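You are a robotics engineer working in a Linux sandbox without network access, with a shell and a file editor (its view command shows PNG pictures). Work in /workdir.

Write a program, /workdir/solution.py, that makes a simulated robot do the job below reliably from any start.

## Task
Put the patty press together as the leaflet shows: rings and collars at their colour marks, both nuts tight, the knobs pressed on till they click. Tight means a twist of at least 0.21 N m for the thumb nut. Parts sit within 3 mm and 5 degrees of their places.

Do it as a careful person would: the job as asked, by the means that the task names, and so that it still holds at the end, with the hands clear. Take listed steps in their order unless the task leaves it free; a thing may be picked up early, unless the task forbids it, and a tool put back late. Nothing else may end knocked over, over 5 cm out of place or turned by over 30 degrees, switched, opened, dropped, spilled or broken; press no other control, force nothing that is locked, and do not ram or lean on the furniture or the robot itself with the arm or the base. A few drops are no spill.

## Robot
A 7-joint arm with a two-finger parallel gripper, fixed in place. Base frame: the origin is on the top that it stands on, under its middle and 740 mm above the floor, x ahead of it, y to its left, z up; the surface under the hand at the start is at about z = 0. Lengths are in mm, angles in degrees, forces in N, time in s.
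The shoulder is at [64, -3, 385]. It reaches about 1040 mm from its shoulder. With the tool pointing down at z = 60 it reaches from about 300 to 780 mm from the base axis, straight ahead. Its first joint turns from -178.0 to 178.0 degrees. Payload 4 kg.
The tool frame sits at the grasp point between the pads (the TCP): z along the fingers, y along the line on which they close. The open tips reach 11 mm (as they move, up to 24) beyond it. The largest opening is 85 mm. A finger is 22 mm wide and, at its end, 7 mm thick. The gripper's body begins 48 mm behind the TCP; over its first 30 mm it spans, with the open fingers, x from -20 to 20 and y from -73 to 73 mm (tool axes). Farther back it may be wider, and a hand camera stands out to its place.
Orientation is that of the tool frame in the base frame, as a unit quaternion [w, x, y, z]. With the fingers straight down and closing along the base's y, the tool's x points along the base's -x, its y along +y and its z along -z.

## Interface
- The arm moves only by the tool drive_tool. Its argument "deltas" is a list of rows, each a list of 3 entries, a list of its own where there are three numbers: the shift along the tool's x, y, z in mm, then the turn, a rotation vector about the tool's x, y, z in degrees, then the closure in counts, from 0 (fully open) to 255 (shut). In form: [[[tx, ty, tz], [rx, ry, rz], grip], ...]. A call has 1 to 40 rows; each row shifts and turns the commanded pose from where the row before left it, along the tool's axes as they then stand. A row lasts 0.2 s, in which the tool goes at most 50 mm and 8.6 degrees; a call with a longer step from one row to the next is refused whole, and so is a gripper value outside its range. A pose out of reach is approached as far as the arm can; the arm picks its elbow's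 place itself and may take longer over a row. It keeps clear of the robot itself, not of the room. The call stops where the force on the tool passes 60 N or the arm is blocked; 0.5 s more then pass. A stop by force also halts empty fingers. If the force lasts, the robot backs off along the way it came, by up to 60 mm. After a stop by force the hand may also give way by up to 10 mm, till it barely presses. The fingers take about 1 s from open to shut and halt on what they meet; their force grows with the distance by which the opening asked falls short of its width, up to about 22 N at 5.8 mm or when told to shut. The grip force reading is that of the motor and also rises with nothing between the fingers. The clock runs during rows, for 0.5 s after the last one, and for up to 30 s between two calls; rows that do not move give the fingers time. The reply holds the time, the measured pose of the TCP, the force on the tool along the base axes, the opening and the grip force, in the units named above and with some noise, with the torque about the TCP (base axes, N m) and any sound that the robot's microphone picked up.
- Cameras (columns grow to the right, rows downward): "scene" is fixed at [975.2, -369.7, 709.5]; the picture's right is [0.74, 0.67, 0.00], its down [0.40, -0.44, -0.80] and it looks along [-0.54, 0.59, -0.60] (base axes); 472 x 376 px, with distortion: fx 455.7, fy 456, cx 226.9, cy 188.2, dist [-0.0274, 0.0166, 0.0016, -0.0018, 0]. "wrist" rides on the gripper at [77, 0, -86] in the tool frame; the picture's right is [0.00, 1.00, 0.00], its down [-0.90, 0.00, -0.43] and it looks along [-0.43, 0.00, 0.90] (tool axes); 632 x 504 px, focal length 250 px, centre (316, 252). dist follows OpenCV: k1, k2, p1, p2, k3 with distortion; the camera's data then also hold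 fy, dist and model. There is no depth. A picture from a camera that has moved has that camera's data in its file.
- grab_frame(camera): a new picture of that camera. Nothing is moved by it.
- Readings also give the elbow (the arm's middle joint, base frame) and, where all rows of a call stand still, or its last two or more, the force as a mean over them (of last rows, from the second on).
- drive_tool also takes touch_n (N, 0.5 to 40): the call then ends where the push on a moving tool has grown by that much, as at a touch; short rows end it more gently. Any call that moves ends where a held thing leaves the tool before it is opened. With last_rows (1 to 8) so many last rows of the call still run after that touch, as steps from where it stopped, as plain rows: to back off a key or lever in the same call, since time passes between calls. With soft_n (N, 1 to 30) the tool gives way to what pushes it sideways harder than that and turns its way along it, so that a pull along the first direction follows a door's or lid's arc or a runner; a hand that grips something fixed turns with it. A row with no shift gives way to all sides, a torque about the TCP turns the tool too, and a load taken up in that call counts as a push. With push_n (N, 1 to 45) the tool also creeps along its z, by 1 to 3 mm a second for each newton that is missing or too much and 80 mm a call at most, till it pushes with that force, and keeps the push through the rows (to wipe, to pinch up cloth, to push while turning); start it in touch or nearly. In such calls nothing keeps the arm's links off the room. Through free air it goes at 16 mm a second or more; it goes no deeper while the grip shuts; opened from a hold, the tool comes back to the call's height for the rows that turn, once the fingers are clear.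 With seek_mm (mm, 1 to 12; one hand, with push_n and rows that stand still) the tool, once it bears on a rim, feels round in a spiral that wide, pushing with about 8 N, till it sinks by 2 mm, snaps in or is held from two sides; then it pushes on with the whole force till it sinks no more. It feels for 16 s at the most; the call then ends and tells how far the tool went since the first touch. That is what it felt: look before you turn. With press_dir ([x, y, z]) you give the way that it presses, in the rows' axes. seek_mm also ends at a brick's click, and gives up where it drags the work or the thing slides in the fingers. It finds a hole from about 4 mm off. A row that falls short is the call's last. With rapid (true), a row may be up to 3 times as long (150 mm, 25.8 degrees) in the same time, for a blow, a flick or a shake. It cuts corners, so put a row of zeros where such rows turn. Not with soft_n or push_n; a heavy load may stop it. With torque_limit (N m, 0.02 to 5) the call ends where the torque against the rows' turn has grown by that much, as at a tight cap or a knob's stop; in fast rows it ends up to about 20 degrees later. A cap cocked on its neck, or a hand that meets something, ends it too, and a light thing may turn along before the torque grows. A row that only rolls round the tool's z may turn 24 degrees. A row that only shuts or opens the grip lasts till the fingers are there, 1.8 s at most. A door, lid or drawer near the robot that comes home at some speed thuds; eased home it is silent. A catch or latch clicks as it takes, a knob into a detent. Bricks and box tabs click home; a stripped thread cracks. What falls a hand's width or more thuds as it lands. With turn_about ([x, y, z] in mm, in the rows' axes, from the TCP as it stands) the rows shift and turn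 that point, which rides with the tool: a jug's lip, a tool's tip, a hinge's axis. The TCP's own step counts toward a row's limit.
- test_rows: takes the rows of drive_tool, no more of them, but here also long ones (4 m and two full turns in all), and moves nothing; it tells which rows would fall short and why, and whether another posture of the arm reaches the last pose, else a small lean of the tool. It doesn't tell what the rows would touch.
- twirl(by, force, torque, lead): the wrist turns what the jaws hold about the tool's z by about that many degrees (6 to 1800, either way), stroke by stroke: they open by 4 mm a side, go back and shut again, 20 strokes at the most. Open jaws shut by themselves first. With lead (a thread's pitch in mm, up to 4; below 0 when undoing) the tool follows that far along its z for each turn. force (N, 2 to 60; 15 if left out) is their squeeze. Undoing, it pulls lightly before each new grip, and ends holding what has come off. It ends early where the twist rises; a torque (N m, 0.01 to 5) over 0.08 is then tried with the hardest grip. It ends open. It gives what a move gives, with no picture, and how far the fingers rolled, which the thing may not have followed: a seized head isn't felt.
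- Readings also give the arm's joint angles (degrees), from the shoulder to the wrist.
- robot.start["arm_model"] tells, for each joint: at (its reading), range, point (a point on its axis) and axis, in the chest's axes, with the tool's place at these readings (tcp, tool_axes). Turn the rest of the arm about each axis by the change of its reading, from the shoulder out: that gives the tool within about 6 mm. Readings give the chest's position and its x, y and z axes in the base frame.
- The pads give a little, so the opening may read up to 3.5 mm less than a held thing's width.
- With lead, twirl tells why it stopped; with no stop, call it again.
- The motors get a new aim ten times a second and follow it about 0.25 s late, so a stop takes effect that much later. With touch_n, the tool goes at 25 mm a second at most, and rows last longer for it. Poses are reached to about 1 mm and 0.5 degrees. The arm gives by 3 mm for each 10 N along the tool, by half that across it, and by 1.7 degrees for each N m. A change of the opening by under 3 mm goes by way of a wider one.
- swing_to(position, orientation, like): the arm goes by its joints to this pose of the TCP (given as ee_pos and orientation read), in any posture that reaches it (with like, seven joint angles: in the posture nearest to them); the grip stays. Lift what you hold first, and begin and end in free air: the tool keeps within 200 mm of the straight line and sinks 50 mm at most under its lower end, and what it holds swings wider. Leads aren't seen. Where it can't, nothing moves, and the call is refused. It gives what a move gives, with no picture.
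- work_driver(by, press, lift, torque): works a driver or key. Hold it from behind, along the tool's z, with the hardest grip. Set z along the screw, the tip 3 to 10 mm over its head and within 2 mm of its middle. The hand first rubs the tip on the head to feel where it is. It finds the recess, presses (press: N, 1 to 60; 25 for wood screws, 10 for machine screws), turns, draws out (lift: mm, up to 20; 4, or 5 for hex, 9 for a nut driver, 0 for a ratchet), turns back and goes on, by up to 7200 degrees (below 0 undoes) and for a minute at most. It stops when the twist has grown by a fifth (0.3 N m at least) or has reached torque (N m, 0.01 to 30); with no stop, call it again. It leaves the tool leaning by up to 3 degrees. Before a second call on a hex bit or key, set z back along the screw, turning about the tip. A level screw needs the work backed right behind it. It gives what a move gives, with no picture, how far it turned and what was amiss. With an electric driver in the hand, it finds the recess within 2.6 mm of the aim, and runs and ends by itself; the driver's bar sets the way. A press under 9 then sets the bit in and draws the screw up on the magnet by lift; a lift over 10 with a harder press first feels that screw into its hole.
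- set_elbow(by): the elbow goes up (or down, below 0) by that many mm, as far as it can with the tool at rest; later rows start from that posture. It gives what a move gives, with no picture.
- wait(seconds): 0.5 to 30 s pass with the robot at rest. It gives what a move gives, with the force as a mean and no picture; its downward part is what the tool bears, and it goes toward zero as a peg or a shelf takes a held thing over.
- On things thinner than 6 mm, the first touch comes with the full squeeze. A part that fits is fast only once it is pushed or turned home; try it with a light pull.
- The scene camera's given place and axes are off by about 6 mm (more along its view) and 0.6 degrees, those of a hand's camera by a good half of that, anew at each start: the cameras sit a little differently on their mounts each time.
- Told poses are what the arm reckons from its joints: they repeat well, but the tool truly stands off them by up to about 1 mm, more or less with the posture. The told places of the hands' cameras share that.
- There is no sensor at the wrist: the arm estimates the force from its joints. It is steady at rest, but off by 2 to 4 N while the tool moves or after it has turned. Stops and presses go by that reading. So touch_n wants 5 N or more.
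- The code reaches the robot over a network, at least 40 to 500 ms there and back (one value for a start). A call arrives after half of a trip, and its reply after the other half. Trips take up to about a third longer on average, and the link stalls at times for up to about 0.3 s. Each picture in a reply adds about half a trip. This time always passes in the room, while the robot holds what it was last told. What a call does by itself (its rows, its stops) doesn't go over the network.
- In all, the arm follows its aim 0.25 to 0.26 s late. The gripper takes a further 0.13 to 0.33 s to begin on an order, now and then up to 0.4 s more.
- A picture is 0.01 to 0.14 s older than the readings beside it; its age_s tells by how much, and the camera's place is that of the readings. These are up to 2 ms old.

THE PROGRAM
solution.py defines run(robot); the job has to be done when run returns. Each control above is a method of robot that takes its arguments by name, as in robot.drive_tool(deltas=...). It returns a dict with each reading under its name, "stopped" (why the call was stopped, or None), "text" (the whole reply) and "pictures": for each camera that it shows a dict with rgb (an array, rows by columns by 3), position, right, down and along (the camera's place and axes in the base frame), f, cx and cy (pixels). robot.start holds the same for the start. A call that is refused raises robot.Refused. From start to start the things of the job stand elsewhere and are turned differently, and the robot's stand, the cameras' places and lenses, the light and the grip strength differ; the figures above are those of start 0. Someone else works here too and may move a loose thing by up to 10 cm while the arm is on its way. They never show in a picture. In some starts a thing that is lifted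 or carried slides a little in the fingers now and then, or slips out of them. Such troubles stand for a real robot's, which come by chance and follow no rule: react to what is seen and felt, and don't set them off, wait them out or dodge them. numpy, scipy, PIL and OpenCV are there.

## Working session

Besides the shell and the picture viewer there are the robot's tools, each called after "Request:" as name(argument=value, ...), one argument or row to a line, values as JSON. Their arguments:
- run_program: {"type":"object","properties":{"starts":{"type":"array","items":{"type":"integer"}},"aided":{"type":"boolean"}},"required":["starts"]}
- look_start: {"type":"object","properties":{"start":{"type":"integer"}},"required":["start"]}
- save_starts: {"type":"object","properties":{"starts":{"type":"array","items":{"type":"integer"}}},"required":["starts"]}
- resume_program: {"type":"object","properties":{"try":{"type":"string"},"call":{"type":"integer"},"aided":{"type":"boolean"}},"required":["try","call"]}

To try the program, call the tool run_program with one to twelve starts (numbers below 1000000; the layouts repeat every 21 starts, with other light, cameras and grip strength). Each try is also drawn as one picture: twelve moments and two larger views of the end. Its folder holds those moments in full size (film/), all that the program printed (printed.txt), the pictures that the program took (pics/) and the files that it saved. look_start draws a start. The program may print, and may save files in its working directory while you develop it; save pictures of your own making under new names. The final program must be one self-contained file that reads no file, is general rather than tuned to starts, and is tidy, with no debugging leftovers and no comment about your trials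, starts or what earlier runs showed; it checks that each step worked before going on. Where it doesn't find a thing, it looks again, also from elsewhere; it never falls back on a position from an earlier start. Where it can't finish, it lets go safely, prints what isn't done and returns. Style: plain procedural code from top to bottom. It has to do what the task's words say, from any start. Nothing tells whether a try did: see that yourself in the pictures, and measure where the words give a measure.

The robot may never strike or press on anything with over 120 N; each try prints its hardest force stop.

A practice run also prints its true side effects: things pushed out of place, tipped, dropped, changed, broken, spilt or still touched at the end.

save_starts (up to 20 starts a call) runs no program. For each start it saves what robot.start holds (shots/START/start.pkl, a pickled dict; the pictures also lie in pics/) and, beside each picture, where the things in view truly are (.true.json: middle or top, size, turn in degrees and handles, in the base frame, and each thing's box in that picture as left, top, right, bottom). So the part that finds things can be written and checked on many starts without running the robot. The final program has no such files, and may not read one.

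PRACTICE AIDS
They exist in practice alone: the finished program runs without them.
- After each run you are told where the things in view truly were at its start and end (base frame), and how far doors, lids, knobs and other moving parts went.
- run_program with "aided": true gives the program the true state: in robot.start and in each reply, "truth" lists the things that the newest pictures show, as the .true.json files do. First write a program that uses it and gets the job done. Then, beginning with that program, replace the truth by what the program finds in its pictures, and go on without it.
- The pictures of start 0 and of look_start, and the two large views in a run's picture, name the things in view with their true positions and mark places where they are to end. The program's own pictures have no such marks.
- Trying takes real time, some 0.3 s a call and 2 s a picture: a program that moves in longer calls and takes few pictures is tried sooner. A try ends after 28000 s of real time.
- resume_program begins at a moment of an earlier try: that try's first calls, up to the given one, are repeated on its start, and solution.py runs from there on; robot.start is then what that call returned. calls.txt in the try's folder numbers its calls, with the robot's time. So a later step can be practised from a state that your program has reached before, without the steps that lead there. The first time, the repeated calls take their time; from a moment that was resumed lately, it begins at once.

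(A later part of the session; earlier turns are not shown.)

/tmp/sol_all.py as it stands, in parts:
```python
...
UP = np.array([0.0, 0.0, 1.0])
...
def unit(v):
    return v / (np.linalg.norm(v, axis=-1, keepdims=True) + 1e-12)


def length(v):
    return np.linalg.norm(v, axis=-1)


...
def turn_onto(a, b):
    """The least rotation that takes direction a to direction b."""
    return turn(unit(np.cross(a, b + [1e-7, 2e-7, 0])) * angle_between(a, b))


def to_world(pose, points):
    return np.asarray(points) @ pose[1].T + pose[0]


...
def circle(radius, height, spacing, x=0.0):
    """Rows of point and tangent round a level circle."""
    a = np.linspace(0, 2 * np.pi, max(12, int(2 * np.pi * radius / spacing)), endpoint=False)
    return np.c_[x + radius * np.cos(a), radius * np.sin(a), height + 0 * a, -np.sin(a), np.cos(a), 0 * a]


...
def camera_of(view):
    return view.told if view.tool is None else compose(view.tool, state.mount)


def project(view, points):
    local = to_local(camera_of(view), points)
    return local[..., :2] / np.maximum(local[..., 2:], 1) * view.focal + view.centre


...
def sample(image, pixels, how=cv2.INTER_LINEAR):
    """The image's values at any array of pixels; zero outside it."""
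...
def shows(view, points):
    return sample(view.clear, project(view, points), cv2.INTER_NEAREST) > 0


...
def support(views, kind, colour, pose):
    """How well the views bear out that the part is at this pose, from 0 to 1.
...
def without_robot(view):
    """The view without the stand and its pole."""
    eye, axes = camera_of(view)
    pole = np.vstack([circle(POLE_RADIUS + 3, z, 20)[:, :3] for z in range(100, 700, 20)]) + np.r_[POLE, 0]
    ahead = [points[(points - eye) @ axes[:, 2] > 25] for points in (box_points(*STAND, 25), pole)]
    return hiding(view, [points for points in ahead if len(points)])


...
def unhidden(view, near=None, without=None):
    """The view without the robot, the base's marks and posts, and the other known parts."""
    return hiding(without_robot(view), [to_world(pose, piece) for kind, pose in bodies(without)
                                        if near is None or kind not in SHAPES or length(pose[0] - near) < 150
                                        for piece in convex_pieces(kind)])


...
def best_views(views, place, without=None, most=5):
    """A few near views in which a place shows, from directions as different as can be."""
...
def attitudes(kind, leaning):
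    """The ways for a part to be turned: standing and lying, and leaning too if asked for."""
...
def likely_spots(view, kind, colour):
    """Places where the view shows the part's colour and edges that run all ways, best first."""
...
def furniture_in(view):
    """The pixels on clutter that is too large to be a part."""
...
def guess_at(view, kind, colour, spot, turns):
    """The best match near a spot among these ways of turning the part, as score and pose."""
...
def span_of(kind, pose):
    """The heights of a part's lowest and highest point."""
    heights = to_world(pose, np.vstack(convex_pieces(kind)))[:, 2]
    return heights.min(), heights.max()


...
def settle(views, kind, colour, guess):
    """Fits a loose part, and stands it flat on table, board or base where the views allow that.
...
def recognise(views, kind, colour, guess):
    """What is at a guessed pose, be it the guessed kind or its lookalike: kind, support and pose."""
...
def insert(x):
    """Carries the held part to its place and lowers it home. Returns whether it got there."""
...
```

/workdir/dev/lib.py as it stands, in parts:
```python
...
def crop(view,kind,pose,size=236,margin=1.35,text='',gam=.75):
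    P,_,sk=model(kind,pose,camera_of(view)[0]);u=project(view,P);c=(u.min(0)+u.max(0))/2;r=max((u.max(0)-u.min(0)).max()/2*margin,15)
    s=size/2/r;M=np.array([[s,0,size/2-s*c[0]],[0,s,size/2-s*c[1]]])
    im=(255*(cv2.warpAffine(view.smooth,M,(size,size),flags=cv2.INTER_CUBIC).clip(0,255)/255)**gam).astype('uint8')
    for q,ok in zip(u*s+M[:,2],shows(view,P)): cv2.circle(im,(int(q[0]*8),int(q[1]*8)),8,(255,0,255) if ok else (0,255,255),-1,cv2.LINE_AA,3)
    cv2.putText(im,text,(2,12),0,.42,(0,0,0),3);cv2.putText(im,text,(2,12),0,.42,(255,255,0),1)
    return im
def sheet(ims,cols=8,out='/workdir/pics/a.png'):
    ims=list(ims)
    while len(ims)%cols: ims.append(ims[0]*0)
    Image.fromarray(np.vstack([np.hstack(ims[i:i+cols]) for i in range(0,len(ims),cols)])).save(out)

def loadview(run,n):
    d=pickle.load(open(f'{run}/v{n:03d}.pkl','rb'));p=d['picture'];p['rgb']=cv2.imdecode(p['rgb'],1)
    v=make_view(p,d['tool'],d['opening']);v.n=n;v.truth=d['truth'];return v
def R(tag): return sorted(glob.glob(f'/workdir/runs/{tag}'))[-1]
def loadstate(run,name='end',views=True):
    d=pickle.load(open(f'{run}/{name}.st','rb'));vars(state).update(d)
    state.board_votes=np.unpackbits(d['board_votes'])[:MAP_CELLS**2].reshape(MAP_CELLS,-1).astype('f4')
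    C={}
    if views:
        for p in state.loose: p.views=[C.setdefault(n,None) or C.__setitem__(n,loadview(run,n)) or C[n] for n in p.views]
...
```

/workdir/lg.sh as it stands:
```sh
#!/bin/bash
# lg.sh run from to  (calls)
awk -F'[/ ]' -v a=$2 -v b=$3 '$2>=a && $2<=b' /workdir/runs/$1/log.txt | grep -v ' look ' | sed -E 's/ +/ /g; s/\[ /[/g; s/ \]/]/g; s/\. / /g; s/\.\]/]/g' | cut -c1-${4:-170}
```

Request:
run_program(
  starts=[105,106,108,109,110,111,112,113,114,116,117,123],
)

```text
start 105: the program ran to its end; ended at 747 s after 364 calls; force stops 0; side effects: none; picture: runs/018_start105/film.png
truly, at the start (base frame, mm): press base middle [356.0, 166.0, 49.0], turned -87.0 degrees; mould disc middle [-194.0, 282.0, 6.0], turned 113.0 degrees; red mould ring middle [139.0, 271.0, 24.0], turned -1.0 degrees; press plunger middle [-166.0, 359.0, 42.0], turned -4.0 degrees; red stem collar middle [610.0, 160.0, 15.0], turned 124.0 degrees; mould disc middle [245.0, 118.0, 6.0], turned 39.0 degrees; yellow mould ring middle [-52.0, 270.0, 24.0], turned 0.0 degrees; press plunger middle [-39.0, 347.0, 50.0], turned 130.0 degrees; yellow stem collar middle [657.0, 194.0, 15.0], turned 75.0 degrees; mould disc middle [52.0, 389.0, 14.0], turned -82.0 degrees; green mould ring middle [46.0, 272.0, 24.0], turned -114.0 degrees; press plunger middle [366.0, 350.0, 42.0], turned -177.0 degrees; green stem collar middle [563.0, 132.0, 15.0], turned 2.0 degrees; spacer sleeve middle [447.0, 373.0, 29.0], turned -168.0 degrees; spacer sleeve middle [795.0, 130.0, 29.0], turned 76.0 degrees; press bridge middle [725.0, 275.0, 25.0], turned 90.0 degrees
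truly, at the end (base frame, mm): press base middle [356.0, 166.0, 49.0], turned -87.0 degrees; red mould ring middle [353.0, 233.0, 30.0], turned -72.0 degrees; red stem collar middle [610.0, 160.0, 15.0], turned 124.0 degrees; mould disc middle [361.0, 99.0, 20.0], turned 60.0 degrees; yellow mould ring middle [357.0, 166.0, 30.0], turned -149.0 degrees; press plunger middle [358.0, 166.0, 67.0], turned -9.0 degrees; yellow stem collar middle [657.0, 194.0, 15.0], turned 75.0 degrees; green mould ring middle [361.0, 98.0, 30.0], turned -132.0 degrees; press plunger middle [353.0, 234.0, 67.0], turned 162.0 degrees; green stem collar middle [563.0, 132.0, 15.0], turned 2.0 degrees; spacer sleeve middle [447.0, 373.0, 29.0], turned -168.0 degrees; spacer sleeve middle [795.0, 130.0, 29.0], turned 76.0 degrees; press bridge middle [725.0, 275.0, 25.0], turned 90.0 degrees; plunger knob middle [528.0, 209.0, 21.0], turned -107.0 degrees; plunger knob middle [596.0, 240.0, 21.0], turned 0.0 degrees; plunger knob middle [656.0, 267.0, 21.0], turned -143.0 degrees
Not done: no pale plunger was found. Still to be fitted: plunger, sleeve, sleeve, bridge, nut, nut, collar, collar, collar, knob, knob, knob
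8 fitted; cpu 221 | search4@26; slid disc [-7.4  0.1 -2.9]@55; insertfail@55; setdown True@59; search0@64; pickfail plunger@158; search0@163; pickfail plunger@182; search0@186; insertfail@214; search32['plunger']@290; search32['plunger']@362

start 106: the program ran to its end; ended at 847 s after 443 calls; force stops 0; side effects: none; picture: runs/018_start106/film.png
truly, at the start (base frame, mm): press base middle [335.0, 355.0, 49.0], turned 0.0 degrees; mould disc middle [-161.0, 301.0, 6.0], turned 118.0 degrees; red mould ring middle [149.0, 288.0, 24.0], turned 113.0 degrees; press plunger middle [-170.0, 434.0, 42.0], turned 140.0 degrees; red stem collar middle [607.0, 170.0, 11.0], turned 138.0 degrees; mould disc middle [279.0, 211.0, 6.0], turned -16.0 degrees; yellow mould ring middle [-56.0, 292.0, 24.0], turned 115.0 degrees; press plunger middle [-74.0, 410.0, 50.0], turned -77.0 degrees; yellow stem collar middle [652.0, 242.0, 15.0], turned 15.0 degrees; mould disc middle [266.0, 120.0, 6.0], turned -57.0 degrees; green mould ring middle [39.0, 354.0, 24.0], turned -178.0 degrees; press plunger middle [58.0, 437.0, 50.0], turned 45.0 degrees; green stem collar middle [462.0, 190.0, 7.0], turned -174.0 degrees; spacer sleeve middle [350.0, 166.0, 29.0], turned -75.0 degrees; spacer sleeve middle [415.0, 243.0, 29.0], turned 136.0 degrees; press bridge middle [730.0, 331.0, 25.0], turned 93.0 degrees
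truly, at the end (base frame, mm): press base middle [335.0, 355.0, 49.0], turned 0.0 degrees; red mould ring middle [267.0, 354.0, 30.0], turned 84.0 degrees; press plunger middle [403.0, 355.0, 67.0], turned 11.0 degrees; red stem collar middle [266.0, 355.0, 89.0], turned 161.0 degrees; yellow mould ring middle [336.0, 355.0, 30.0], turned 43.0 degrees; press plunger middle [266.0, 355.0, 67.0], turned 176.0 degrees; yellow stem collar middle [335.0, 355.0, 89.0], turned 96.0 degrees; green mould ring middle [404.0, 354.0, 30.0], turned 143.0 degrees; press plunger middle [335.0, 355.0, 67.0], turned -47.0 degrees; green stem collar middle [403.0, 355.0, 89.0], turned -147.0 degrees; spacer sleeve middle [456.0, 355.0, 43.0], turned -68.0 degrees; spacer sleeve middle [215.0, 354.0, 43.0], turned 135.0 degrees; press bridge middle [334.0, 355.0, 77.0], turned -180.0 degrees; plunger knob middle [266.0, 355.0, 111.0], turned 152.0 degrees; plunger knob middle [335.0, 355.0, 111.0], turned 59.0 degrees; plunger knob middle [403.0, 355.0, 111.0], turned 58.0 degrees
The press is put together.
20 fitted; cpu 70 | search6@31; pickfail plunger@154; search0@158; retry bridge 13@251

start 108: the program ran to its end; ended at 884 s after 482 calls; force stops 0; side effects: none; picture: runs/018_start108/film.png
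truly, at the start (base frame, mm): press base middle [335.0, 355.0, 49.0], turned 0.0 degrees; mould disc middle [346.0, 161.0, 6.0], turned -158.0 degrees; red mould ring middle [122.0, 320.0, 24.0], turned 0.0 degrees; press plunger middle [-54.0, 463.0, 50.0], turned -89.0 degrees; red stem collar middle [593.0, 220.0, 15.0], turned 0.0 degrees; mould disc middle [-151.0, 359.0, 6.0], turned 132.0 degrees; yellow mould ring middle [-52.0, 320.0, 24.0], turned 0.0 degrees; press plunger middle [45.0, 402.0, 50.0], turned -125.0 degrees; yellow stem collar middle [644.0, 245.0, 15.0], turned 155.0 degrees; mould disc middle [252.0, 254.0, 6.0], turned 14.0 degrees; green mould ring middle [35.0, 320.0, 24.0], turned 0.0 degrees; press plunger middle [160.0, 425.0, 50.0], turned -15.0 degrees; green stem collar middle [497.0, 246.0, 11.0], turned -76.0 degrees; spacer sleeve middle [439.0, 164.0, 29.0], turned 4.0 degrees; spacer sleeve middle [801.0, 168.0, 29.0], turned -48.0 degrees; press bridge middle [725.0, 325.0, 25.0], turned 90.0 degrees
truly, at the end (base frame, mm): press base middle [335.0, 355.0, 49.0], turned 0.0 degrees; red mould ring middle [268.0, 356.0, 30.0], turned -15.0 degrees; press plunger middle [404.0, 356.0, 67.0], turned -179.0 degrees; red stem collar middle [267.0, 356.0, 89.0], turned 9.0 degrees; yellow mould ring middle [336.0, 355.0, 30.0], turned -110.0 degrees; press plunger middle [335.0, 356.0, 67.0], turned -160.0 degrees; yellow stem collar middle [335.0, 356.0, 89.0], turned -133.0 degrees; green mould ring middle [404.0, 355.0, 30.0], turned -63.0 degrees; press plunger middle [267.0, 356.0, 67.0], turned -47.0 degrees; green stem collar middle [404.0, 356.0, 89.0], turned 7.0 degrees; spacer sleeve middle [214.0, 355.0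, 43.0], turned 40.0 degrees; spacer sleeve middle [454.0, 355.0, 43.0], turned -40.0 degrees; press bridge middle [336.0, 355.0, 77.0], turned 180.0 degrees; plunger knob middle [335.0, 356.0, 111.0], turned -157.0 degrees; plunger knob middle [267.0, 356.0, 111.0], turned -128.0 degrees; plunger knob middle [404.0, 356.0, 111.0], turned -140.0 degrees
The press is put together.
20 fitted; cpu 114 | search10@41; slid plunger [ 0.  -0.   3.6]@170; pickfail nut@252; search0@257; retry nut 13@278; setdown True@320; search0@325

start 109: the program ran to its end; ended at 948 s after 452 calls; force stops 0; side effects: none; picture: runs/018_start109/film.png
truly, at the start (base frame, mm): press base middle [331.0, 250.0, 49.0], turned 91.0 degrees; mould disc middle [-25.0, 410.0, 14.0], turned 86.0 degrees; red mould ring middle [108.0, 295.0, 24.0], turned 30.0 degrees; press plunger middle [-221.0, 389.0, 42.0], turned 25.0 degrees; red stem collar middle [520.0, 122.0, 11.0], turned -111.0 degrees; mould disc middle [208.0, 371.0, 6.0], turned -28.0 degrees; yellow mould ring middle [-155.0, 268.0, 23.0], turned -10.0 degrees; press plunger middle [269.0, 61.0, 42.0], turned -30.0 degrees; yellow stem collar middle [580.0, 144.0, 15.0], turned -75.0 degrees; mould disc middle [-32.0, 237.0, 14.0], turned -5.0 degrees; green mould ring middle [-35.0, 317.0, 24.0], turned 105.0 degrees; press plunger middle [89.0, 403.0, 50.0], turned -17.0 degrees; green stem collar middle [421.0, 208.0, 7.0], turned 127.0 degrees; spacer sleeve middle [597.0, -17.0, 29.0], turned 89.0 degrees; spacer sleeve middle [430.0, 98.0, 29.0], turned 153.0 degrees; press bridge middle [675.0, 275.0, 25.0], turned 90.0 degrees
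truly, at the end (base frame, mm): press base middle [331.0, 250.0, 49.0], turned 91.0 degrees; red mould ring middle [332.0, 183.0, 30.0], turned 14.0 degrees; press plunger middle [330.0, 319.0, 67.0], turned -69.0 degrees; yellow mould ring middle [331.0, 251.0, 30.0], turned -112.0 degrees; press plunger middle [331.0, 251.0, 67.0], turned -31.0 degrees; yellow stem collar middle [331.0, 251.0, 89.0], turned -82.0 degrees; green mould ring middle [330.0, 318.0, 30.0], turned -46.0 degrees; press plunger middle [332.0, 183.0, 67.0], turned -93.0 degrees; green stem collar middle [330.0, 319.0, 89.0], turned 155.0 degrees; press bridge middle [331.0, 250.0, 77.0], turned 91.0 degrees; plunger knob middle [332.0, 183.0, 111.0], turned 75.0 degrees; plunger knob middle [331.0, 251.0, 111.0], turned -3.0 degrees; plunger knob middle [330.0, 319.0, 111.0], turned -8.0 degrees; thumb nut middle [333.0, 130.0, 90.0], turned -41.0 degrees; thumb nut middle [329.0, 370.0, 90.0], turned 150.0 degrees; blue crew t-shirt middle [263.0, 525.0, 48.0], its own corners (two of the hem, then the upper outer ends) [[271.0, 431.0, 8.0], [243.0, 535.0, 6.0], [392.0, 444.0, 16.0], [203.0, 456.0, 5.0]], the middle of its top edge [295.0, 635.0, 9.0], 12% lying open
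The press is put together.
20 fitted; cpu 126 | search10@38; pickfail disc@59; search0@64; slid ring [-0.4  0.1 -1.4]@128; retry nut 11@320

start 110: the program ran to its end; ended at 837 s after 471 calls; force stops 0; side effects: none; picture: runs/018_start110/film.png
truly, at the start (base frame, mm): press base middle [335.0, 355.0, 49.0], turned 0.0 degrees; mould disc middle [50.0, 290.0, 14.0], turned 90.0 degrees; red mould ring middle [135.0, 353.0, 24.0], turned -27.0 degrees; press plunger middle [-68.0, 393.0, 50.0], turned -118.0 degrees; red stem collar middle [593.0, 244.0, 15.0], turned -129.0 degrees; mould disc middle [219.0, 249.0, 6.0], turned -26.0 degrees; yellow mould ring middle [-193.0, 299.0, 16.0], turned 153.0 degrees; press plunger middle [58.0, 464.0, 50.0], turned -157.0 degrees; yellow stem collar middle [633.0, 182.0, 15.0], turned -129.0 degrees; mould disc middle [209.0, 129.0, 6.0], turned -91.0 degrees; green mould ring middle [28.0, 378.0, 24.0], turned 119.0 degrees; press plunger middle [369.0, 147.0, 42.0], turned 178.0 degrees; green stem collar middle [553.0, 236.0, 15.0], turned 88.0 degrees; spacer sleeve middle [327.0, 198.0, 29.0], turned -80.0 degrees; spacer sleeve middle [423.0, 213.0, 29.0], turned -124.0 degrees; press bridge middle [725.0, 325.0, 25.0], turned 90.0 degrees
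truly, at the end (base frame, mm): press base middle [335.0, 355.0, 49.0], turned 0.0 degrees; red mould ring middle [267.0, 355.0, 30.0], turned -56.0 degrees; press plunger middle [403.0, 355.0, 67.0], turned 179.0 degrees; red stem collar middle [267.0, 355.0, 89.0], turned -130.0 degrees; yellow mould ring middle [334.0, 355.0, 30.0], turned 74.0 degrees; press plunger middle [335.0, 355.0, 67.0], turned 176.0 degrees; yellow stem collar middle [334.0, 356.0, 89.0], turned -123.0 degrees; green mould ring middle [403.0, 355.0, 30.0], turned -154.0 degrees; press plunger middle [267.0, 354.0, 67.0], turned -172.0 degrees; green stem collar middle [403.0, 355.0, 89.0], turned 115.0 degrees; spacer sleeve middle [455.0, 355.0, 43.0], turned -52.0 degrees; spacer sleeve middle [215.0, 355.0, 43.0], turned -47.0 degrees; press bridge middle [336.0, 355.0, 77.0], turned 180.0 degrees; plunger knob middle [335.0, 355.0, 111.0], turned 101.0 degrees; plunger knob middle [267.0, 354.0, 111.0], turned 71.0 degrees; plunger knob middle [403.0, 355.0, 111.0], turned 142.0 degrees
The press is put together.
20 fitted; cpu 86 | search4@26; insertfail@123; search0@128; pickfail nut@254; search0@259; setdown True@314; search2@323

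start 111: the program ran to its end; ended at 1271 s after 537 calls; force stops 0; side effects: none; picture: runs/018_start111/film.png
truly, at the start (base frame, mm): press base middle [258.0, 281.0, 49.0], turned -92.0 degrees; red mould ring middle [87.0, 296.0, 24.0], turned -115.0 degrees; press plunger middle [-78.0, 417.0, 50.0], turned -131.0 degrees; red stem collar middle [566.0, 251.0, 15.0], turned -178.0 degrees; mould disc middle [94.0, 387.0, 14.0], turned 45.0 degrees; yellow mould ring middle [-102.0, 304.0, 24.0], turned 0.0 degrees; press plunger middle [12.0, 388.0, 50.0], turned 21.0 degrees; yellow stem collar middle [604.0, 236.0, 15.0], turned -69.0 degrees; mould disc middle [-193.0, 260.0, 6.0], turned -70.0 degrees; green mould ring middle [-8.0, 309.0, 24.0], turned 107.0 degrees; press plunger middle [-196.0, 435.0, 42.0], turned 71.0 degrees; green stem collar middle [491.0, 231.0, 15.0], turned 40.0 degrees; spacer sleeve middle [538.0, 407.0, 37.0], turned -151.0 degrees; spacer sleeve middle [420.0, 244.0, 29.0], turned -170.0 degrees; press bridge middle [675.0, 325.0, 25.0], turned 90.0 degrees; plunger knob middle [485.0, 290.0, 21.0], turned 0.0 degrees
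truly, at the end (base frame, mm): press base middle [258.0, 281.0, 49.0], turned -92.0 degrees; mould disc middle [422.0, 110.0, 6.0], turned 126.0 degrees; red mould ring middle [87.0, 296.0, 24.0], turned -115.0 degrees; press plunger middle [-78.0, 417.0, 50.0], turned -131.0 degrees; red stem collar middle [566.0, 251.0, 15.0], turned -178.0 degrees; mould disc middle [260.0, 350.0, 20.0], turned -11.0 degrees; yellow mould ring middle [-102.0, 304.0, 24.0], turned 0.0 degrees; press plunger middle [12.0, 388.0, 50.0], turned 21.0 degrees; yellow stem collar middle [604.0, 236.0, 15.0], turned -69.0 degrees; mould disc middle [245.0, 293.0, 24.0], turned 10.0 degrees; green mould ring middle [-8.0, 309.0, 24.0], turned 107.0 degrees; press plunger middle [-196.0, 435.0, 42.0], turned 71.0 degrees; green stem collar middle [491.0, 231.0, 15.0], turned 40.0 degrees; spacer sleeve middle [538.0, 407.0, 37.0], turned -151.0 degrees; spacer sleeve middle [420.0, 244.0, 29.0], turned -170.0 degrees; press bridge middle [675.0, 325.0, 25.0], turned 90.0 degrees
Not done: the pale disc could not be put at its place. Still to be fitted: disc, disc, ring, ring, ring, plunger, plunger, plunger, sleeve, sleeve, bridge, nut, nut, collar, collar, collar, knob, knob, knob
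1 fitted; cpu 192 | search6@32; travelfail@59; insertfail@59; search0@65; insertfail@103; setdown True@108; search0@113; insertfail@149; setdown True@154; search0@159; insertfail@195; setdown True@200; search0@205; insertfail@241; setdown True@246; search0@251; insertfail@287; setdown True@292; search0@297; insertfail@333; setdown True@338; search0@343; insertfail@355; search32@436; insertfail@452; setdown True@457; search0@462; insertfail@476; setdown True@481; search0@486; insertfail@499; setdown True@504; search0@509; insertfail@522; setdown True@527; search0@532

start 112: the program ran to its end; ended at 970 s after 458 calls; force stops 0; side effects: none; picture: runs/018_start112/film.png
truly, at the start (base frame, mm): press base middle [351.0, 262.0, 49.0], turned 84.0 degrees; mould disc middle [-219.0, 450.0, 6.0], turned -39.0 degrees; red mould ring middle [100.0, 294.0, 24.0], turned 171.0 degrees; press plunger middle [-49.0, 444.0, 50.0], turned -43.0 degrees; red stem collar middle [552.0, 167.0, 7.0], turned 134.0 degrees; mould disc middle [185.0, 235.0, 6.0], turned -136.0 degrees; yellow mould ring middle [-165.0, 330.0, 21.0], turned 106.0 degrees; press plunger middle [73.0, 388.0, 50.0], turned -31.0 degrees; yellow stem collar middle [632.0, 195.0, 15.0], turned -16.0 degrees; mould disc middle [169.0, 386.0, 6.0], turned -103.0 degrees; green mould ring middle [-30.0, 329.0, 24.0], turned 179.0 degrees; press plunger middle [185.0, 95.0, 42.0], turned 171.0 degrees; green stem collar middle [485.0, 220.0, 15.0], turned 0.0 degrees; spacer sleeve middle [567.0, 570.0, 29.0], turned 19.0 degrees; spacer sleeve middle [763.0, 374.0, 29.0], turned 41.0 degrees; press bridge middle [675.0, 325.0, 25.0], turned 90.0 degrees
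truly, at the end (base frame, mm): press base middle [351.0, 262.0, 49.0], turned 84.0 degrees; red mould ring middle [344.0, 195.0, 30.0], turned 132.0 degrees; press plunger middle [351.0, 263.0, 67.0], turned -161.0 degrees; red stem collar middle [343.0, 195.0, 89.0], turned 119.0 degrees; yellow mould ring middle [351.0, 262.0, 30.0], turned 18.0 degrees; press plunger middle [343.0, 196.0, 67.0], turned -134.0 degrees; yellow stem collar middle [351.0, 263.0, 89.0], turned -22.0 degrees; green mould ring middle [358.0, 331.0, 30.0], turned 75.0 degrees; press plunger middle [358.0, 331.0, 67.0], turned 138.0 degrees; green stem collar middle [358.0, 331.0, 89.0], turned 19.0 degrees; spacer sleeve middle [338.0, 143.0, 43.0], turned -87.0 degrees; spacer sleeve middle [363.0, 381.0, 43.0], turned 108.0 degrees; press bridge middle [351.0, 263.0, 77.0], turned 84.0 degrees; plunger knob middle [343.0, 196.0, 111.0], turned -6.0 degrees; plunger knob middle [351.0, 263.0, 111.0], turned -32.0 degrees; plunger knob middle [358.0, 331.0, 111.0], turned -101.0 degrees
The press is put together.
20 fitted; cpu 116 | search10@39; pickfail disc@78; search0@83; pickfail nut@308; search0@313

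start 113: the program ran to its end; ended at 909 s after 468 calls; force stops 0; side effects: none; picture: runs/018_start113/film.png
truly, at the start (base frame, mm): press base middle [341.0, 367.0, 49.0], turned 7.0 degrees; red mould ring middle [90.0, 305.0, 24.0], turned -178.0 degrees; press plunger middle [-87.0, 451.0, 50.0], turned 8.0 degrees; red stem collar middle [555.0, 242.0, 15.0], turned -98.0 degrees; mould disc middle [310.0, 91.0, 6.0], turned 63.0 degrees; yellow mould ring middle [-63.0, 339.0, 24.0], turned -162.0 degrees; press plunger middle [37.0, 450.0, 50.0], turned 146.0 degrees; yellow stem collar middle [630.0, 225.0, 15.0], turned 15.0 degrees; mould disc middle [294.0, 223.0, 6.0], turned 134.0 degrees; green mould ring middle [12.0, 317.0, 24.0], turned -4.0 degrees; press plunger middle [118.0, 408.0, 50.0], turned -80.0 degrees; green stem collar middle [477.0, 263.0, 7.0], turned -21.0 degrees; spacer sleeve middle [419.0, 126.0, 29.0], turned 19.0 degrees; spacer sleeve middle [464.0, 171.0, 29.0], turned 100.0 degrees; press bridge middle [725.0, 325.0, 25.0], turned 90.0 degrees; plunger knob middle [535.0, 290.0, 21.0], turned 0.0 degrees
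truly, at the end (base frame, mm): press base middle [341.0, 367.0, 49.0], turned 7.0 degrees; red mould ring middle [274.0, 358.0, 30.0], turned 90.0 degrees; press plunger middle [409.0, 376.0, 67.0], turned -93.0 degrees; red stem collar middle [273.0, 359.0, 89.0], turned -63.0 degrees; yellow mould ring middle [341.0, 367.0, 30.0], turned 89.0 degrees; press plunger middle [341.0, 367.0, 67.0], turned 98.0 degrees; yellow stem collar middle [341.0, 368.0, 89.0], turned 13.0 degrees; green mould ring middle [409.0, 376.0, 30.0], turned -61.0 degrees; press plunger middle [274.0, 358.0, 67.0], turned -99.0 degrees; green stem collar middle [409.0, 376.0, 89.0], turned -12.0 degrees; spacer sleeve middle [222.0, 351.0, 43.0], turned -146.0 degrees; spacer sleeve middle [460.0, 382.0, 43.0], turned 133.0 degrees; press bridge middle [341.0, 366.0, 77.0], turned -173.0 degrees; plunger knob middle [274.0, 358.0, 111.0], turned 52.0 degrees; plunger knob middle [341.0, 367.0, 111.0], turned 52.0 degrees; plunger knob middle [409.0, 376.0, 111.0], turned -93.0 degrees
The press is put together.
20 fitted; cpu 90 | search6@30; retry sleeve 9@205; retry bridge 10@244; setdown True@303; search2@312; retry nut 14@334

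start 114: the program ran to its end; ended at 476 s after 240 calls; force stops 0; side effects: none; picture: runs/018_start114/film.png
truly, at the start (base frame, mm): press base middle [496.0, 18.0, 49.0], turned -40.0 degrees; red mould ring middle [332.0, 159.0, 24.0], turned 40.0 degrees; press plunger middle [153.0, 362.0, 42.0], turned -27.0 degrees; red stem collar middle [563.0, -261.0, 15.0], turned 52.0 degrees; mould disc middle [330.0, -82.0, 6.0], turned 178.0 degrees; yellow mould ring middle [260.0, 253.0, 24.0], turned -158.0 degrees; press plunger middle [287.0, -7.0, 42.0], turned -131.0 degrees; yellow stem collar middle [604.0, -283.0, 15.0], turned -60.0 degrees; mould disc middle [449.0, -133.0, 6.0], turned 179.0 degrees; green mould ring middle [339.0, 307.0, 24.0], turned -147.0 degrees; press plunger middle [409.0, 234.0, 50.0], turned -56.0 degrees; green stem collar middle [500.0, -174.0, 7.0], turned -75.0 degrees; spacer sleeve middle [768.0, -361.0, 10.0], turned 40.0 degrees; spacer sleeve middle [711.0, -216.0, 37.0], turned -57.0 degrees; press bridge middle [743.0, -283.0, 25.0], turned 45.0 degrees; plunger knob middle [583.0, -173.0, 21.0], turned -45.0 degrees
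truly, at the end (base frame, mm): press base middle [496.0, 18.0, 49.0], turned -40.0 degrees; mould disc middle [48.0, 235.0, 6.0], turned -48.0 degrees; red mould ring middle [332.0, 159.0, 24.0], turned 40.0 degrees; press plunger middle [153.0, 362.0, 42.0], turned -27.0 degrees; red stem collar middle [563.0, -261.0, 15.0], turned 52.0 degrees; mould disc middle [497.0, 19.0, 20.0], turned -141.0 degrees; yellow mould ring middle [260.0, 253.0, 24.0], turned -158.0 degrees; press plunger middle [287.0, -7.0, 42.0], turned -131.0 degrees; yellow stem collar middle [604.0, -283.0, 15.0], turned -60.0 degrees; mould disc middle [445.0, 62.0, 20.0], turned -175.0 degrees; green mould ring middle [339.0, 307.0, 24.0], turned -147.0 degrees; press plunger middle [409.0, 234.0, 50.0], turned -56.0 degrees; green stem collar middle [500.0, -174.0, 7.0], turned -75.0 degrees; spacer sleeve middle [768.0, -361.0, 10.0], turned 40.0 degrees; spacer sleeve middle [711.0, -216.0, 37.0], turned -57.0 degrees; press bridge middle [743.0, -283.0, 25.0], turned 45.0 degrees
Not done: the pale disc could not be put at its place. Still to be fitted: disc, ring, ring, ring, plunger, plunger, plunger, sleeve, sleeve, bridge, nut, nut, collar, collar, collar, knob, knob, knob
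2 fitted; cpu 139 | search8@34; pickfail disc@73; search2@83; pickfail disc@88; search2@98; pickfail disc@103; search2@112; pickfail disc@116; search2@126; pickfail disc@131; search2@140; pickfail disc@144; search2@154; pickfail disc@159; search2@169; pickfail disc@174; search2@184; pickfail disc@189; search2@199; pickfail disc@203; search2@213; pickfail disc@218; search2@228; pickfail disc@233; search0@238

start 116: the program ran to its end; ended at 971 s after 484 calls; force stops 0; side effects: none; picture: runs/018_start116/film.png
truly, at the start (base frame, mm): press base middle [339.0, 369.0, 49.0], turned -5.0 degrees; mould disc middle [196.0, 87.0, 6.0], turned -4.0 degrees; red mould ring middle [139.0, 274.0, 24.0], turned -166.0 degrees; press plunger middle [-119.0, 389.0, 46.0], turned -171.0 degrees; red stem collar middle [586.0, 161.0, 11.0], turned 175.0 degrees; mould disc middle [235.0, 217.0, 6.0], turned -36.0 degrees; yellow mould ring middle [-58.0, 257.0, 24.0], turned 179.0 degrees; press plunger middle [-177.0, 294.0, 42.0], turned 158.0 degrees; yellow stem collar middle [662.0, 186.0, 15.0], turned -113.0 degrees; mould disc middle [399.0, 136.0, 6.0], turned 103.0 degrees; green mould ring middle [30.0, 320.0, 24.0], turned 110.0 degrees; press plunger middle [338.0, 212.0, 42.0], turned -88.0 degrees; green stem collar middle [543.0, 186.0, 15.0], turned 90.0 degrees; spacer sleeve middle [391.0, 224.0, 29.0], turned -95.0 degrees; spacer sleeve middle [533.0, 531.0, 29.0], turned 3.0 degrees; press bridge middle [725.0, 325.0, 25.0], turned 90.0 degrees
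truly, at the end (base frame, mm): press base middle [339.0, 369.0, 49.0], turned -5.0 degrees; red mould ring middle [271.0, 376.0, 30.0], turned 135.0 degrees; press plunger middle [407.0, 364.0, 67.0], turned 79.0 degrees; red stem collar middle [271.0, 375.0, 89.0], turned -80.0 degrees; yellow mould ring middle [340.0, 369.0, 30.0], turned 123.0 degrees; press plunger middle [339.0, 370.0, 67.0], turned 10.0 degrees; yellow stem collar middle [339.0, 369.0, 89.0], turned -45.0 degrees; green mould ring middle [408.0, 365.0, 30.0], turned -38.0 degrees; press plunger middle [272.0, 376.0, 67.0], turned -85.0 degrees; green stem collar middle [407.0, 365.0, 89.0], turned 50.0 degrees; spacer sleeve middle [220.0, 380.0, 43.0], turned -26.0 degrees; spacer sleeve middle [459.0, 360.0, 43.0], turned -2.0 degrees; press bridge middle [338.0, 369.0, 77.0], turned 175.0 degrees; plunger knob middle [272.0, 376.0, 111.0], turned -33.0 degrees; plunger knob middle [339.0, 370.0, 111.0], turned 50.0 degrees; plunger knob middle [407.0, 364.0, 111.0], turned -23.0 degrees
The press is put together.
20 fitted; cpu 118 | search14@47; slid plunger [0.1 0.1 1.6]@181; retry bridge 13@262; retry nut 13@330; setdown True@370; search0@375

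start 117: the program ran to its end; ended at 1487 s after 1005 calls; force stops 4, the hardest at 60 N; side effects: none; picture: runs/018_start117/film.png
truly, at the start (base frame, mm): press base middle [105.0, 320.0, 49.0], turned 139.0 degrees; red mould ring middle [-70.0, 439.0, 16.0], turned 12.0 degrees; press plunger middle [-310.0, 73.0, 42.0], turned 179.0 degrees; red stem collar middle [282.0, 525.0, 11.0], turned -164.0 degrees; mould disc middle [-107.0, 295.0, 14.0], turned 163.0 degrees; yellow mould ring middle [-329.0, 211.0, 24.0], turned 87.0 degrees; press plunger middle [-321.0, 327.0, 50.0], turned -171.0 degrees; yellow stem collar middle [286.0, 617.0, 15.0], turned 29.0 degrees; mould disc middle [-1.0, 279.0, 6.0], turned 139.0 degrees; green mould ring middle [-184.0, 249.0, 24.0], turned -25.0 degrees; press plunger middle [-33.0, 524.0, 42.0], turned 61.0 degrees; green stem collar middle [232.0, 479.0, 11.0], turned 140.0 degrees; spacer sleeve middle [47.0, 539.0, 29.0], turned 53.0 degrees; spacer sleeve middle [367.0, 534.0, 29.0], turned 80.0 degrees; press bridge middle [283.0, 742.0, 25.0], turned 135.0 degrees; plunger knob middle [180.0, 536.0, 21.0], turned -25.0 degrees
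truly, at the end (base frame, mm): press base middle [105.0, 320.0, 49.0], turned 139.0 degrees; red mould ring middle [156.0, 276.0, 30.0], turned -4.0 degrees; press plunger middle [-310.0, 73.0, 42.0], turned 179.0 degrees; red stem collar middle [282.0, 525.0, 11.0], turned -164.0 degrees; yellow mould ring middle [105.0, 319.0, 30.0], turned 166.0 degrees; press plunger middle [105.0, 319.0, 67.0], turned 172.0 degrees; yellow stem collar middle [286.0, 617.0, 15.0], turned 29.0 degrees; green mould ring middle [54.0, 366.0, 30.0], turned -116.0 degrees; press plunger middle [156.0, 277.0, 67.0], turned -26.0 degrees; green stem collar middle [232.0, 479.0, 11.0], turned 140.0 degrees; spacer sleeve middle [47.0, 539.0, 29.0], turned 53.0 degrees; spacer sleeve middle [367.0, 534.0, 29.0], turned 80.0 degrees; press bridge middle [283.0, 742.0, 25.0], turned 135.0 degrees; plunger knob middle [180.0, 536.0, 21.0], turned -25.0 degrees; plunger knob middle [217.0, 626.0, 21.0], turned 45.0 degrees; plunger knob middle [214.0, 701.0, 21.0], turned 22.0 degrees
Not done: the pale plunger could not be put at its place. Still to be fitted: plunger, sleeve, sleeve, bridge, nut, nut, collar, collar, collar, knob, knob, knob
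8 fitted; cpu 454 | travelfail@27; search8@34; pickfail disc@73; search0@78; slid disc [0.4 0.  2.9]@89; travelfail@200; pickfail plunger@200; search2@213; travelfail@226; pickfail plunger@226; travelfail@239; travelfail@256; search16@271; travelfail@284; pickfail plunger@284; travelfail@288; travelfail@292; travelfail@295; search16@318; travelfail@331; pickfail plunger@331; search4@345; travelfail@358; pickfail plunger@358; travelfail@365; search24@414; travelfail@427; pickfail plunger@427; travelfail@438; travelfail@459; search8@462; travelfail@464; pickfail plunger@464; search4@479; travelfail@491; pickfail plunger@491; travelfail@500; travelfail@512; search22@544; travelfail@557; pickfail plunger@557; travelfail@571; travelfail@575; travelfail@582; search8@585; travelfail@597; pickfail plunger@597; search8@621; travelfail@632; pickfail plunger@632; travelfail@636; travelfail@639; travelfail@650; search1

start 123: the program ran to its end; ended at 977 s after 483 calls; force stops 0; side effects: none; picture: runs/018_start123/film.png
truly, at the start (base frame, mm): press base middle [335.0, 355.0, 49.0], turned 0.0 degrees; mould disc middle [223.0, 225.0, 6.0], turned 48.0 degrees; red mould ring middle [122.0, 320.0, 24.0], turned 0.0 degrees; press plunger middle [-86.0, 441.0, 50.0], turned 162.0 degrees; red stem collar middle [574.0, 245.0, 15.0], turned 126.0 degrees; mould disc middle [278.0, 112.0, 6.0], turned -178.0 degrees; yellow mould ring middle [-170.0, 362.0, 16.0], turned 21.0 degrees; press plunger middle [42.0, 436.0, 50.0], turned 137.0 degrees; yellow stem collar middle [631.0, 194.0, 15.0], turned -94.0 degrees; mould disc middle [361.0, 225.0, 6.0], turned -104.0 degrees; green mould ring middle [-17.0, 330.0, 24.0], turned -13.0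 degrees; press plunger middle [146.0, 443.0, 50.0], turned 70.0 degrees; green stem collar middle [541.0, 201.0, 15.0], turned 78.0 degrees; spacer sleeve middle [549.0, 550.0, 29.0], turned -101.0 degrees; spacer sleeve middle [479.0, 375.0, 21.0], turned 33.0 degrees; press bridge middle [725.0, 325.0, 25.0], turned 90.0 degrees
truly, at the end (base frame, mm): press base middle [335.0, 355.0, 49.0], turned 0.0 degrees; red mould ring middle [267.0, 355.0, 30.0], turned -2.0 degrees; press plunger middle [402.0, 355.0, 67.0], turned 55.0 degrees; red stem collar middle [267.0, 356.0, 89.0], turned 135.0 degrees; yellow mould ring middle [335.0, 356.0, 30.0], turned -44.0 degrees; press plunger middle [335.0, 355.0, 67.0], turned 110.0 degrees; yellow stem collar middle [335.0, 356.0, 89.0], turned -93.0 degrees; green mould ring middle [403.0, 355.0, 30.0], turned -78.0 degrees; press plunger middle [268.0, 356.0, 67.0], turned 50.0 degrees; green stem collar middle [402.0, 355.0, 89.0], turned 124.0 degrees; spacer sleeve middle [216.0, 355.0, 43.0], turned -2.0 degrees; spacer sleeve middle [455.0, 354.0, 43.0], turned 3.0 degrees; press bridge middle [335.0, 355.0, 77.0], turned 180.0 degrees; plunger knob middle [402.0, 355.0, 111.0], turned 68.0 degrees; plunger knob middle [268.0, 356.0, 111.0], turned -16.0 degrees; plunger knob middle [335.0, 355.0, 111.0], turned 72.0 degrees
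The press is put together.
20 fitted; cpu 117 | search14@46; slid plunger [-0.9  0.1  2.6]@196; slid plunger [0.1 0.  1.8]@198; setdown True@234; search0@239; setdown True@458; search0@463
```

```bash
tail -6 /tmp/bash_jobs.1000/49e1cfb6aafb/stdout
```

```text
4 17s di5 di7 di30L24 ri6L7 ri17L15 ri6 pl2 pl6L7 pl10 sl7 sl9 br5 nu3 nu5 co12 co5 co5 kn2 kn2 kn2
6 18s di4 di15 di40L24 ri6L7 ri7 ri7L7 pl1 pl3 pl9 sl7 sl10L7 br5 nu2 nu7 co9 co7 co6 kn1 kn2 kn3
8 20s di6 di10L7 di33L24 ri6L7 ri6 ri6 pl1 pl3 pl5 sl7 sl15L15 br16L7 nu2 nu--[[506. 470.   5.] t42 via 42L55] co5 co6 co6 kn1 kn2 kn2
10 11s di4 di8 di11 ri6 ri7 ri8 pl1 pl2 pl4 sl8 sl9 br9L7 nu2 nu5 co5 co7 co5 kn2 kn2 kn2
12 39s di11 di29L15 di44L15 ri8 ri22L24 ri12 pl4 pl14L24 pl19L7 sl13L7 sl8 br16L24 nu8 nu5L7 co17L15 co6 co29L15 kn3 kn4 kn5
14 14s di6 di8 di29L24 ri6 ri8 ri6 pl1 pl1 pl9 sl8 sl6 br11L7 nu3 nu2 co--[[575. 154.  11.] t92 via 34L45] co6 co5 kn1 kn2 kn2
```

```bash
cd /workdir; ./lg.sh 018_start105 44 56 140; ./lg.sh 018_start105 207 216 140; python - <<'E'
import sys;sys.path.insert(0,'/workdir/dev')
from lib import *
import os
print(sorted(os.listdir('/workdir/runs/018_start105/film')))
E
```

```text
106/44 swing [160 348 169] [58 34 -25 116 25 39 -137] dq 1 w 57.7
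110/45 swing [-196 280 170] [89 58 -74 116 65 63 -122] dq 5 w 57.7
110/46 sight True disc [-194.4 281.4 0] t0.0 s0.67 d [1 1.3 0]
112/47 drive [-194.4 280.5 43] F [0 0.7 -0.7] w 57.7 j [94 -133] 
112/48 sight True disc [-194.7 282.3 0] t0.0 s0.73 d [-0.2 0.9 0]
115/49 drive [-194.8 281.9 25.6] F [0.4 -0.7 3] w 57.7 j [95 -134] 
116/50 drive [-194.4 282.3 25.8] F [1.4 -1.4 4.1] w 45.9 j [95 -134] 
119/52 drive [-194.8 281.8 171.1] F [0.6 0.8 -0.7] w 45.9 j [88 -121] 
121/53 swing [36 343 182] [61 40 -51 117 43 51 -106] dq 1 w 45.9
125/54 swing [356 166 170] [29 27 1 125 -1 28 -78] dq 1 w 45.9
125/55 held True disc [-7.6 0.3 22.9] t167.9 s0.63 was 0.70 d [-7.4 0.1 -2.9]
125/55 !! slid disc [-7.4 0.1 -2.9]
125/55 base True d [0 -0.7] -0.01
125/55 !! insertfail
125/55 foot [350.6 171.3 147.5] 11.8
128/56 swing [248 341 166] [40 32 -16 120 -6 25 -102] dq 2 w 45.9
370/207 drive [-166.3 360.9 118.5] F [-4.4 -5.1 -1.6] w 22.1 j [90 79] 
370/208 sight True plunger [-166.5 361.1 0] t0.0 s0.62 d [-0.1 0.6 -0]
374/209 drive [-166.5 361.5 82.2] F [1.5 1.2 0.5] w 22.1 j [92 76] 
376/210 drive [-166.4 361.6 82.2] F [1.3 1.2 0.2] w 9.5 j [92 75] 
378/212 drive [-165.7 361.7 226.9] F [0.1 1 -4] w 9.5 j [84 88] 
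381/213 swing [77 276 211] [63 29 -39 121 27 53 100] dq 1 the held thing left the tool; the commanded pose is now the measured one w 0.0
384/214 swing [361 97 227] [16 17 -2 125 1 38 147] dq 2 w 0.0
384/214 !! insertfail
384/214 foot [360.2 97.8 145] 0.1
386/215 drive [361.2 97.4 227.2] F [1.7 2.3 -0.8] w 22.1 j [16 147] 
388/216 drive [361.2 97.4 227.2] F [1.5 2.4 -0.6] w 70.0 j [16 147] 
['00_0s.png', '01_26s.png', '02_86s.png', '03_112s.png', '04_144s.png', '05_186s.png', '06_242s.png', '07_302s.png', '08_376s.png', '09_481s.png', '10_607s.png', '11_747s.png']
```

```bash
cd /workdir && cat > dev/near.py <<'E'
# near.py RUN x y from to [n] : crops of the best views round a place
from lib import *
run=R(sys.argv[1]);loadstate(run,'end',False);p=np.array([float(sys.argv[2]),float(sys.argv[3]),15]);rad=float(sys.argv[6]) if len(sys.argv)>6 else 130
V=[loadview(run,n) for n in range(int(sys.argv[4]),int(sys.argv[5]),2)]
ring=p+circle(rad,0,20)[:,:3]
V=sorted([v for v in V if shows(without_robot(v),ring).mean()>.4 and shows(v,p)],key=lambda v:length(camera_of(v)[0]-p))[:3]
ims=[]
for v in V:
    u=project(v,ring);c=project(v,p);r=np.median(length(u-c))*1.1;s=200/r;M=np.array([[s,0,200-s*c[0]],[0,s,200-s*c[1]]])
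    im=(255*(cv2.warpAffine(v.smooth,M,(400,400),flags=cv2.INTER_CUBIC).clip(0,255)/255)**.8).astype('uint8');cv2.putText(im,str(v.n),(2,14),0,.5,(255,255,0),1);ims.append(im)
sheet(ims,3)
E
grep -m1 '/217 .*look' runs/018_start105/log.txt; ls runs/018_start105/v*.pkl | wc -l; cd dev; python near.py 018_start105 90 270 76 135 190
```

```text
388/217   look 78
147
```

View /workdir/pics/a.png

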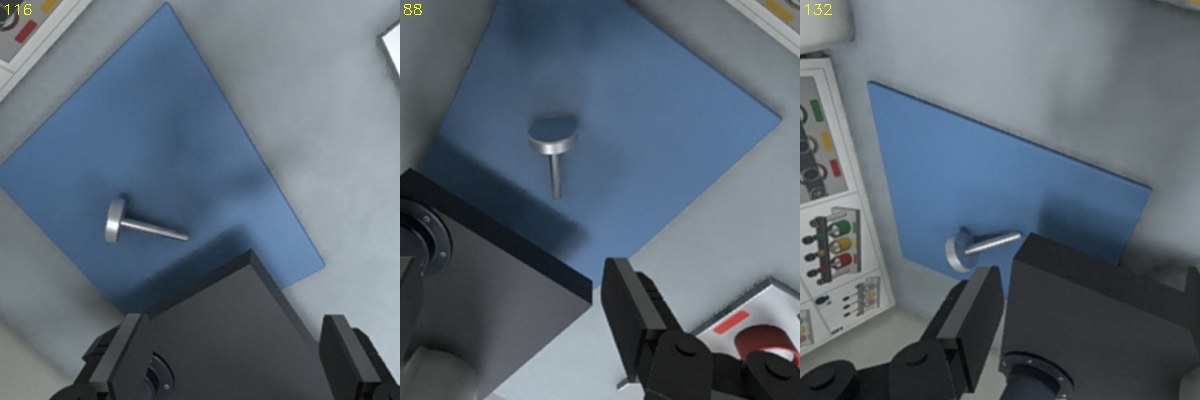

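```bash
cd /workdir && cat > /tmp/a.py <<'E'
import sys;sys.path.insert(0,'/workdir/dev')
from lib import *
import lib
run=R('018_start105');loadstate(run,'end',False)
V=[loadview(run,n) for n in range(78,146)]
c=np.array([25,290,25.])
for n in (116,88,132):
    v=unhidden(V[n-78]);S=likely_spots(v,'plunger','pale')
    for r,s in enumerate(S):
        if length(s-c)<70:
            g=guess_at(v,'plunger','pale',s,attitudes('plunger',False));print(n,r,len(S),s.round(),round(g[0],2),g[1][0].round(),g[1][1][:,2])
            if g[0]>.25:
                B=best_views(V,to_world(g[1],UP*8));k,sc,q=recognise(B,'plunger','pale',g[1]);print('  ',[b.n for b in B],k,round(sc,2),round(support(B,k,None,q),2),q[0],q[1][:,2],np.mean([sample(furniture_in(view), project(view, to_world(q, UP * 8))) for view in B]))
E
python /tmp/a.py
```

```text
116 3 70 [  0. 308.  15.] 0.25 [  3. 307.  29.] [ 0.55 -0.8  -0.22]
116 13 70 [-20. 288.  15.] 0.3 [ -1. 306.  29.] [ 0.67 -0.7  -0.22]
   [93, 99, 116, 89, 129] disc 0.2 0.44 [  4.83 308.93  33.43] [ 0.58 -0.78 -0.23] 0.0
116 24 70 [ 24. 292.  15.] 0.25 [  4. 311.  29.] [ 0.55 -0.8  -0.22]
   [93, 99, 116, 89, 121] disc 0.21 0.44 [  4.86 308.97  33.52] [ 0.57 -0.79 -0.24] 0.0
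116 64 70 [  4. 272.  15.] 0.16 [ -8. 299.  29.] [ 0.78 -0.59 -0.22]
88 0 70 [ 13. 300.  15.] 0.2 [  6. 309.  29.] [ 0.55 -0.8  -0.22]
88 10 70 [ 17. 272.  15.] 0.14 [ 10. 301.  29.] [ 0.55 -0.8  -0.22]
88 42 70 [ 41. 288.  15.] 0.11 [ 34. 280.   4.] [0. 0. 1.]
88 53 70 [ 41. 256.  15.] 0.13 [ 27. 277.  29.] [ 0.78  0.59 -0.22]
132 3 70 [-18. 316.  15.] 0.26 [ -5. 310.  29.] [ 0.67 -0.7  -0.22]
   [93, 99, 89, 116, 121] disc 0.21 0.44 [  4.85 308.96  33.51] [ 0.57 -0.79 -0.24] 0.0
132 13 70 [  6. 300.  15.] 0.23 [ -2. 311.  29.] [ 0.55 -0.8  -0.22]
132 48 70 [-10. 344.  15.] 0.13 [-13. 319.  29.] [ 0.55 -0.8  -0.22]
132 63 70 [ 26. 280.  15.] 0.13 [ 16. 302.  29.] [ 0.55 -0.8  -0.22]
```

```bash
cd /workdir && cat > /tmp/a.py <<'E'
import sys;sys.path.insert(0,'/workdir/dev')
from lib import *
import lib
run=R('018_start105');loadstate(run,'end',False)
B=[unhidden(loadview(run,n)) for n in (93,99,116,89,129,132)]
q=(np.array([4.8,309,31.]),turn_onto(UP,unit(np.array([.58,-.78,-.23]))))
s,q=settle(B,'plunger',None,q);print(s,q[0],q[1][:,2],span_of('plunger',q))
sheet([crop(v,'plunger',q,200,1.15,text=f'{v.n} {support([v],"plunger",None,q):.2f} {support([v],"plunger","pale",q):.2f}') for v in B],6)
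E
python /tmp/a.py
```

```text
0.4938682316314654 [  4.51 308.85  34.13] [ 0.58 -0.77 -0.26] (np.float64(8.27379784219142), np.float64(56.20825650602599))
```

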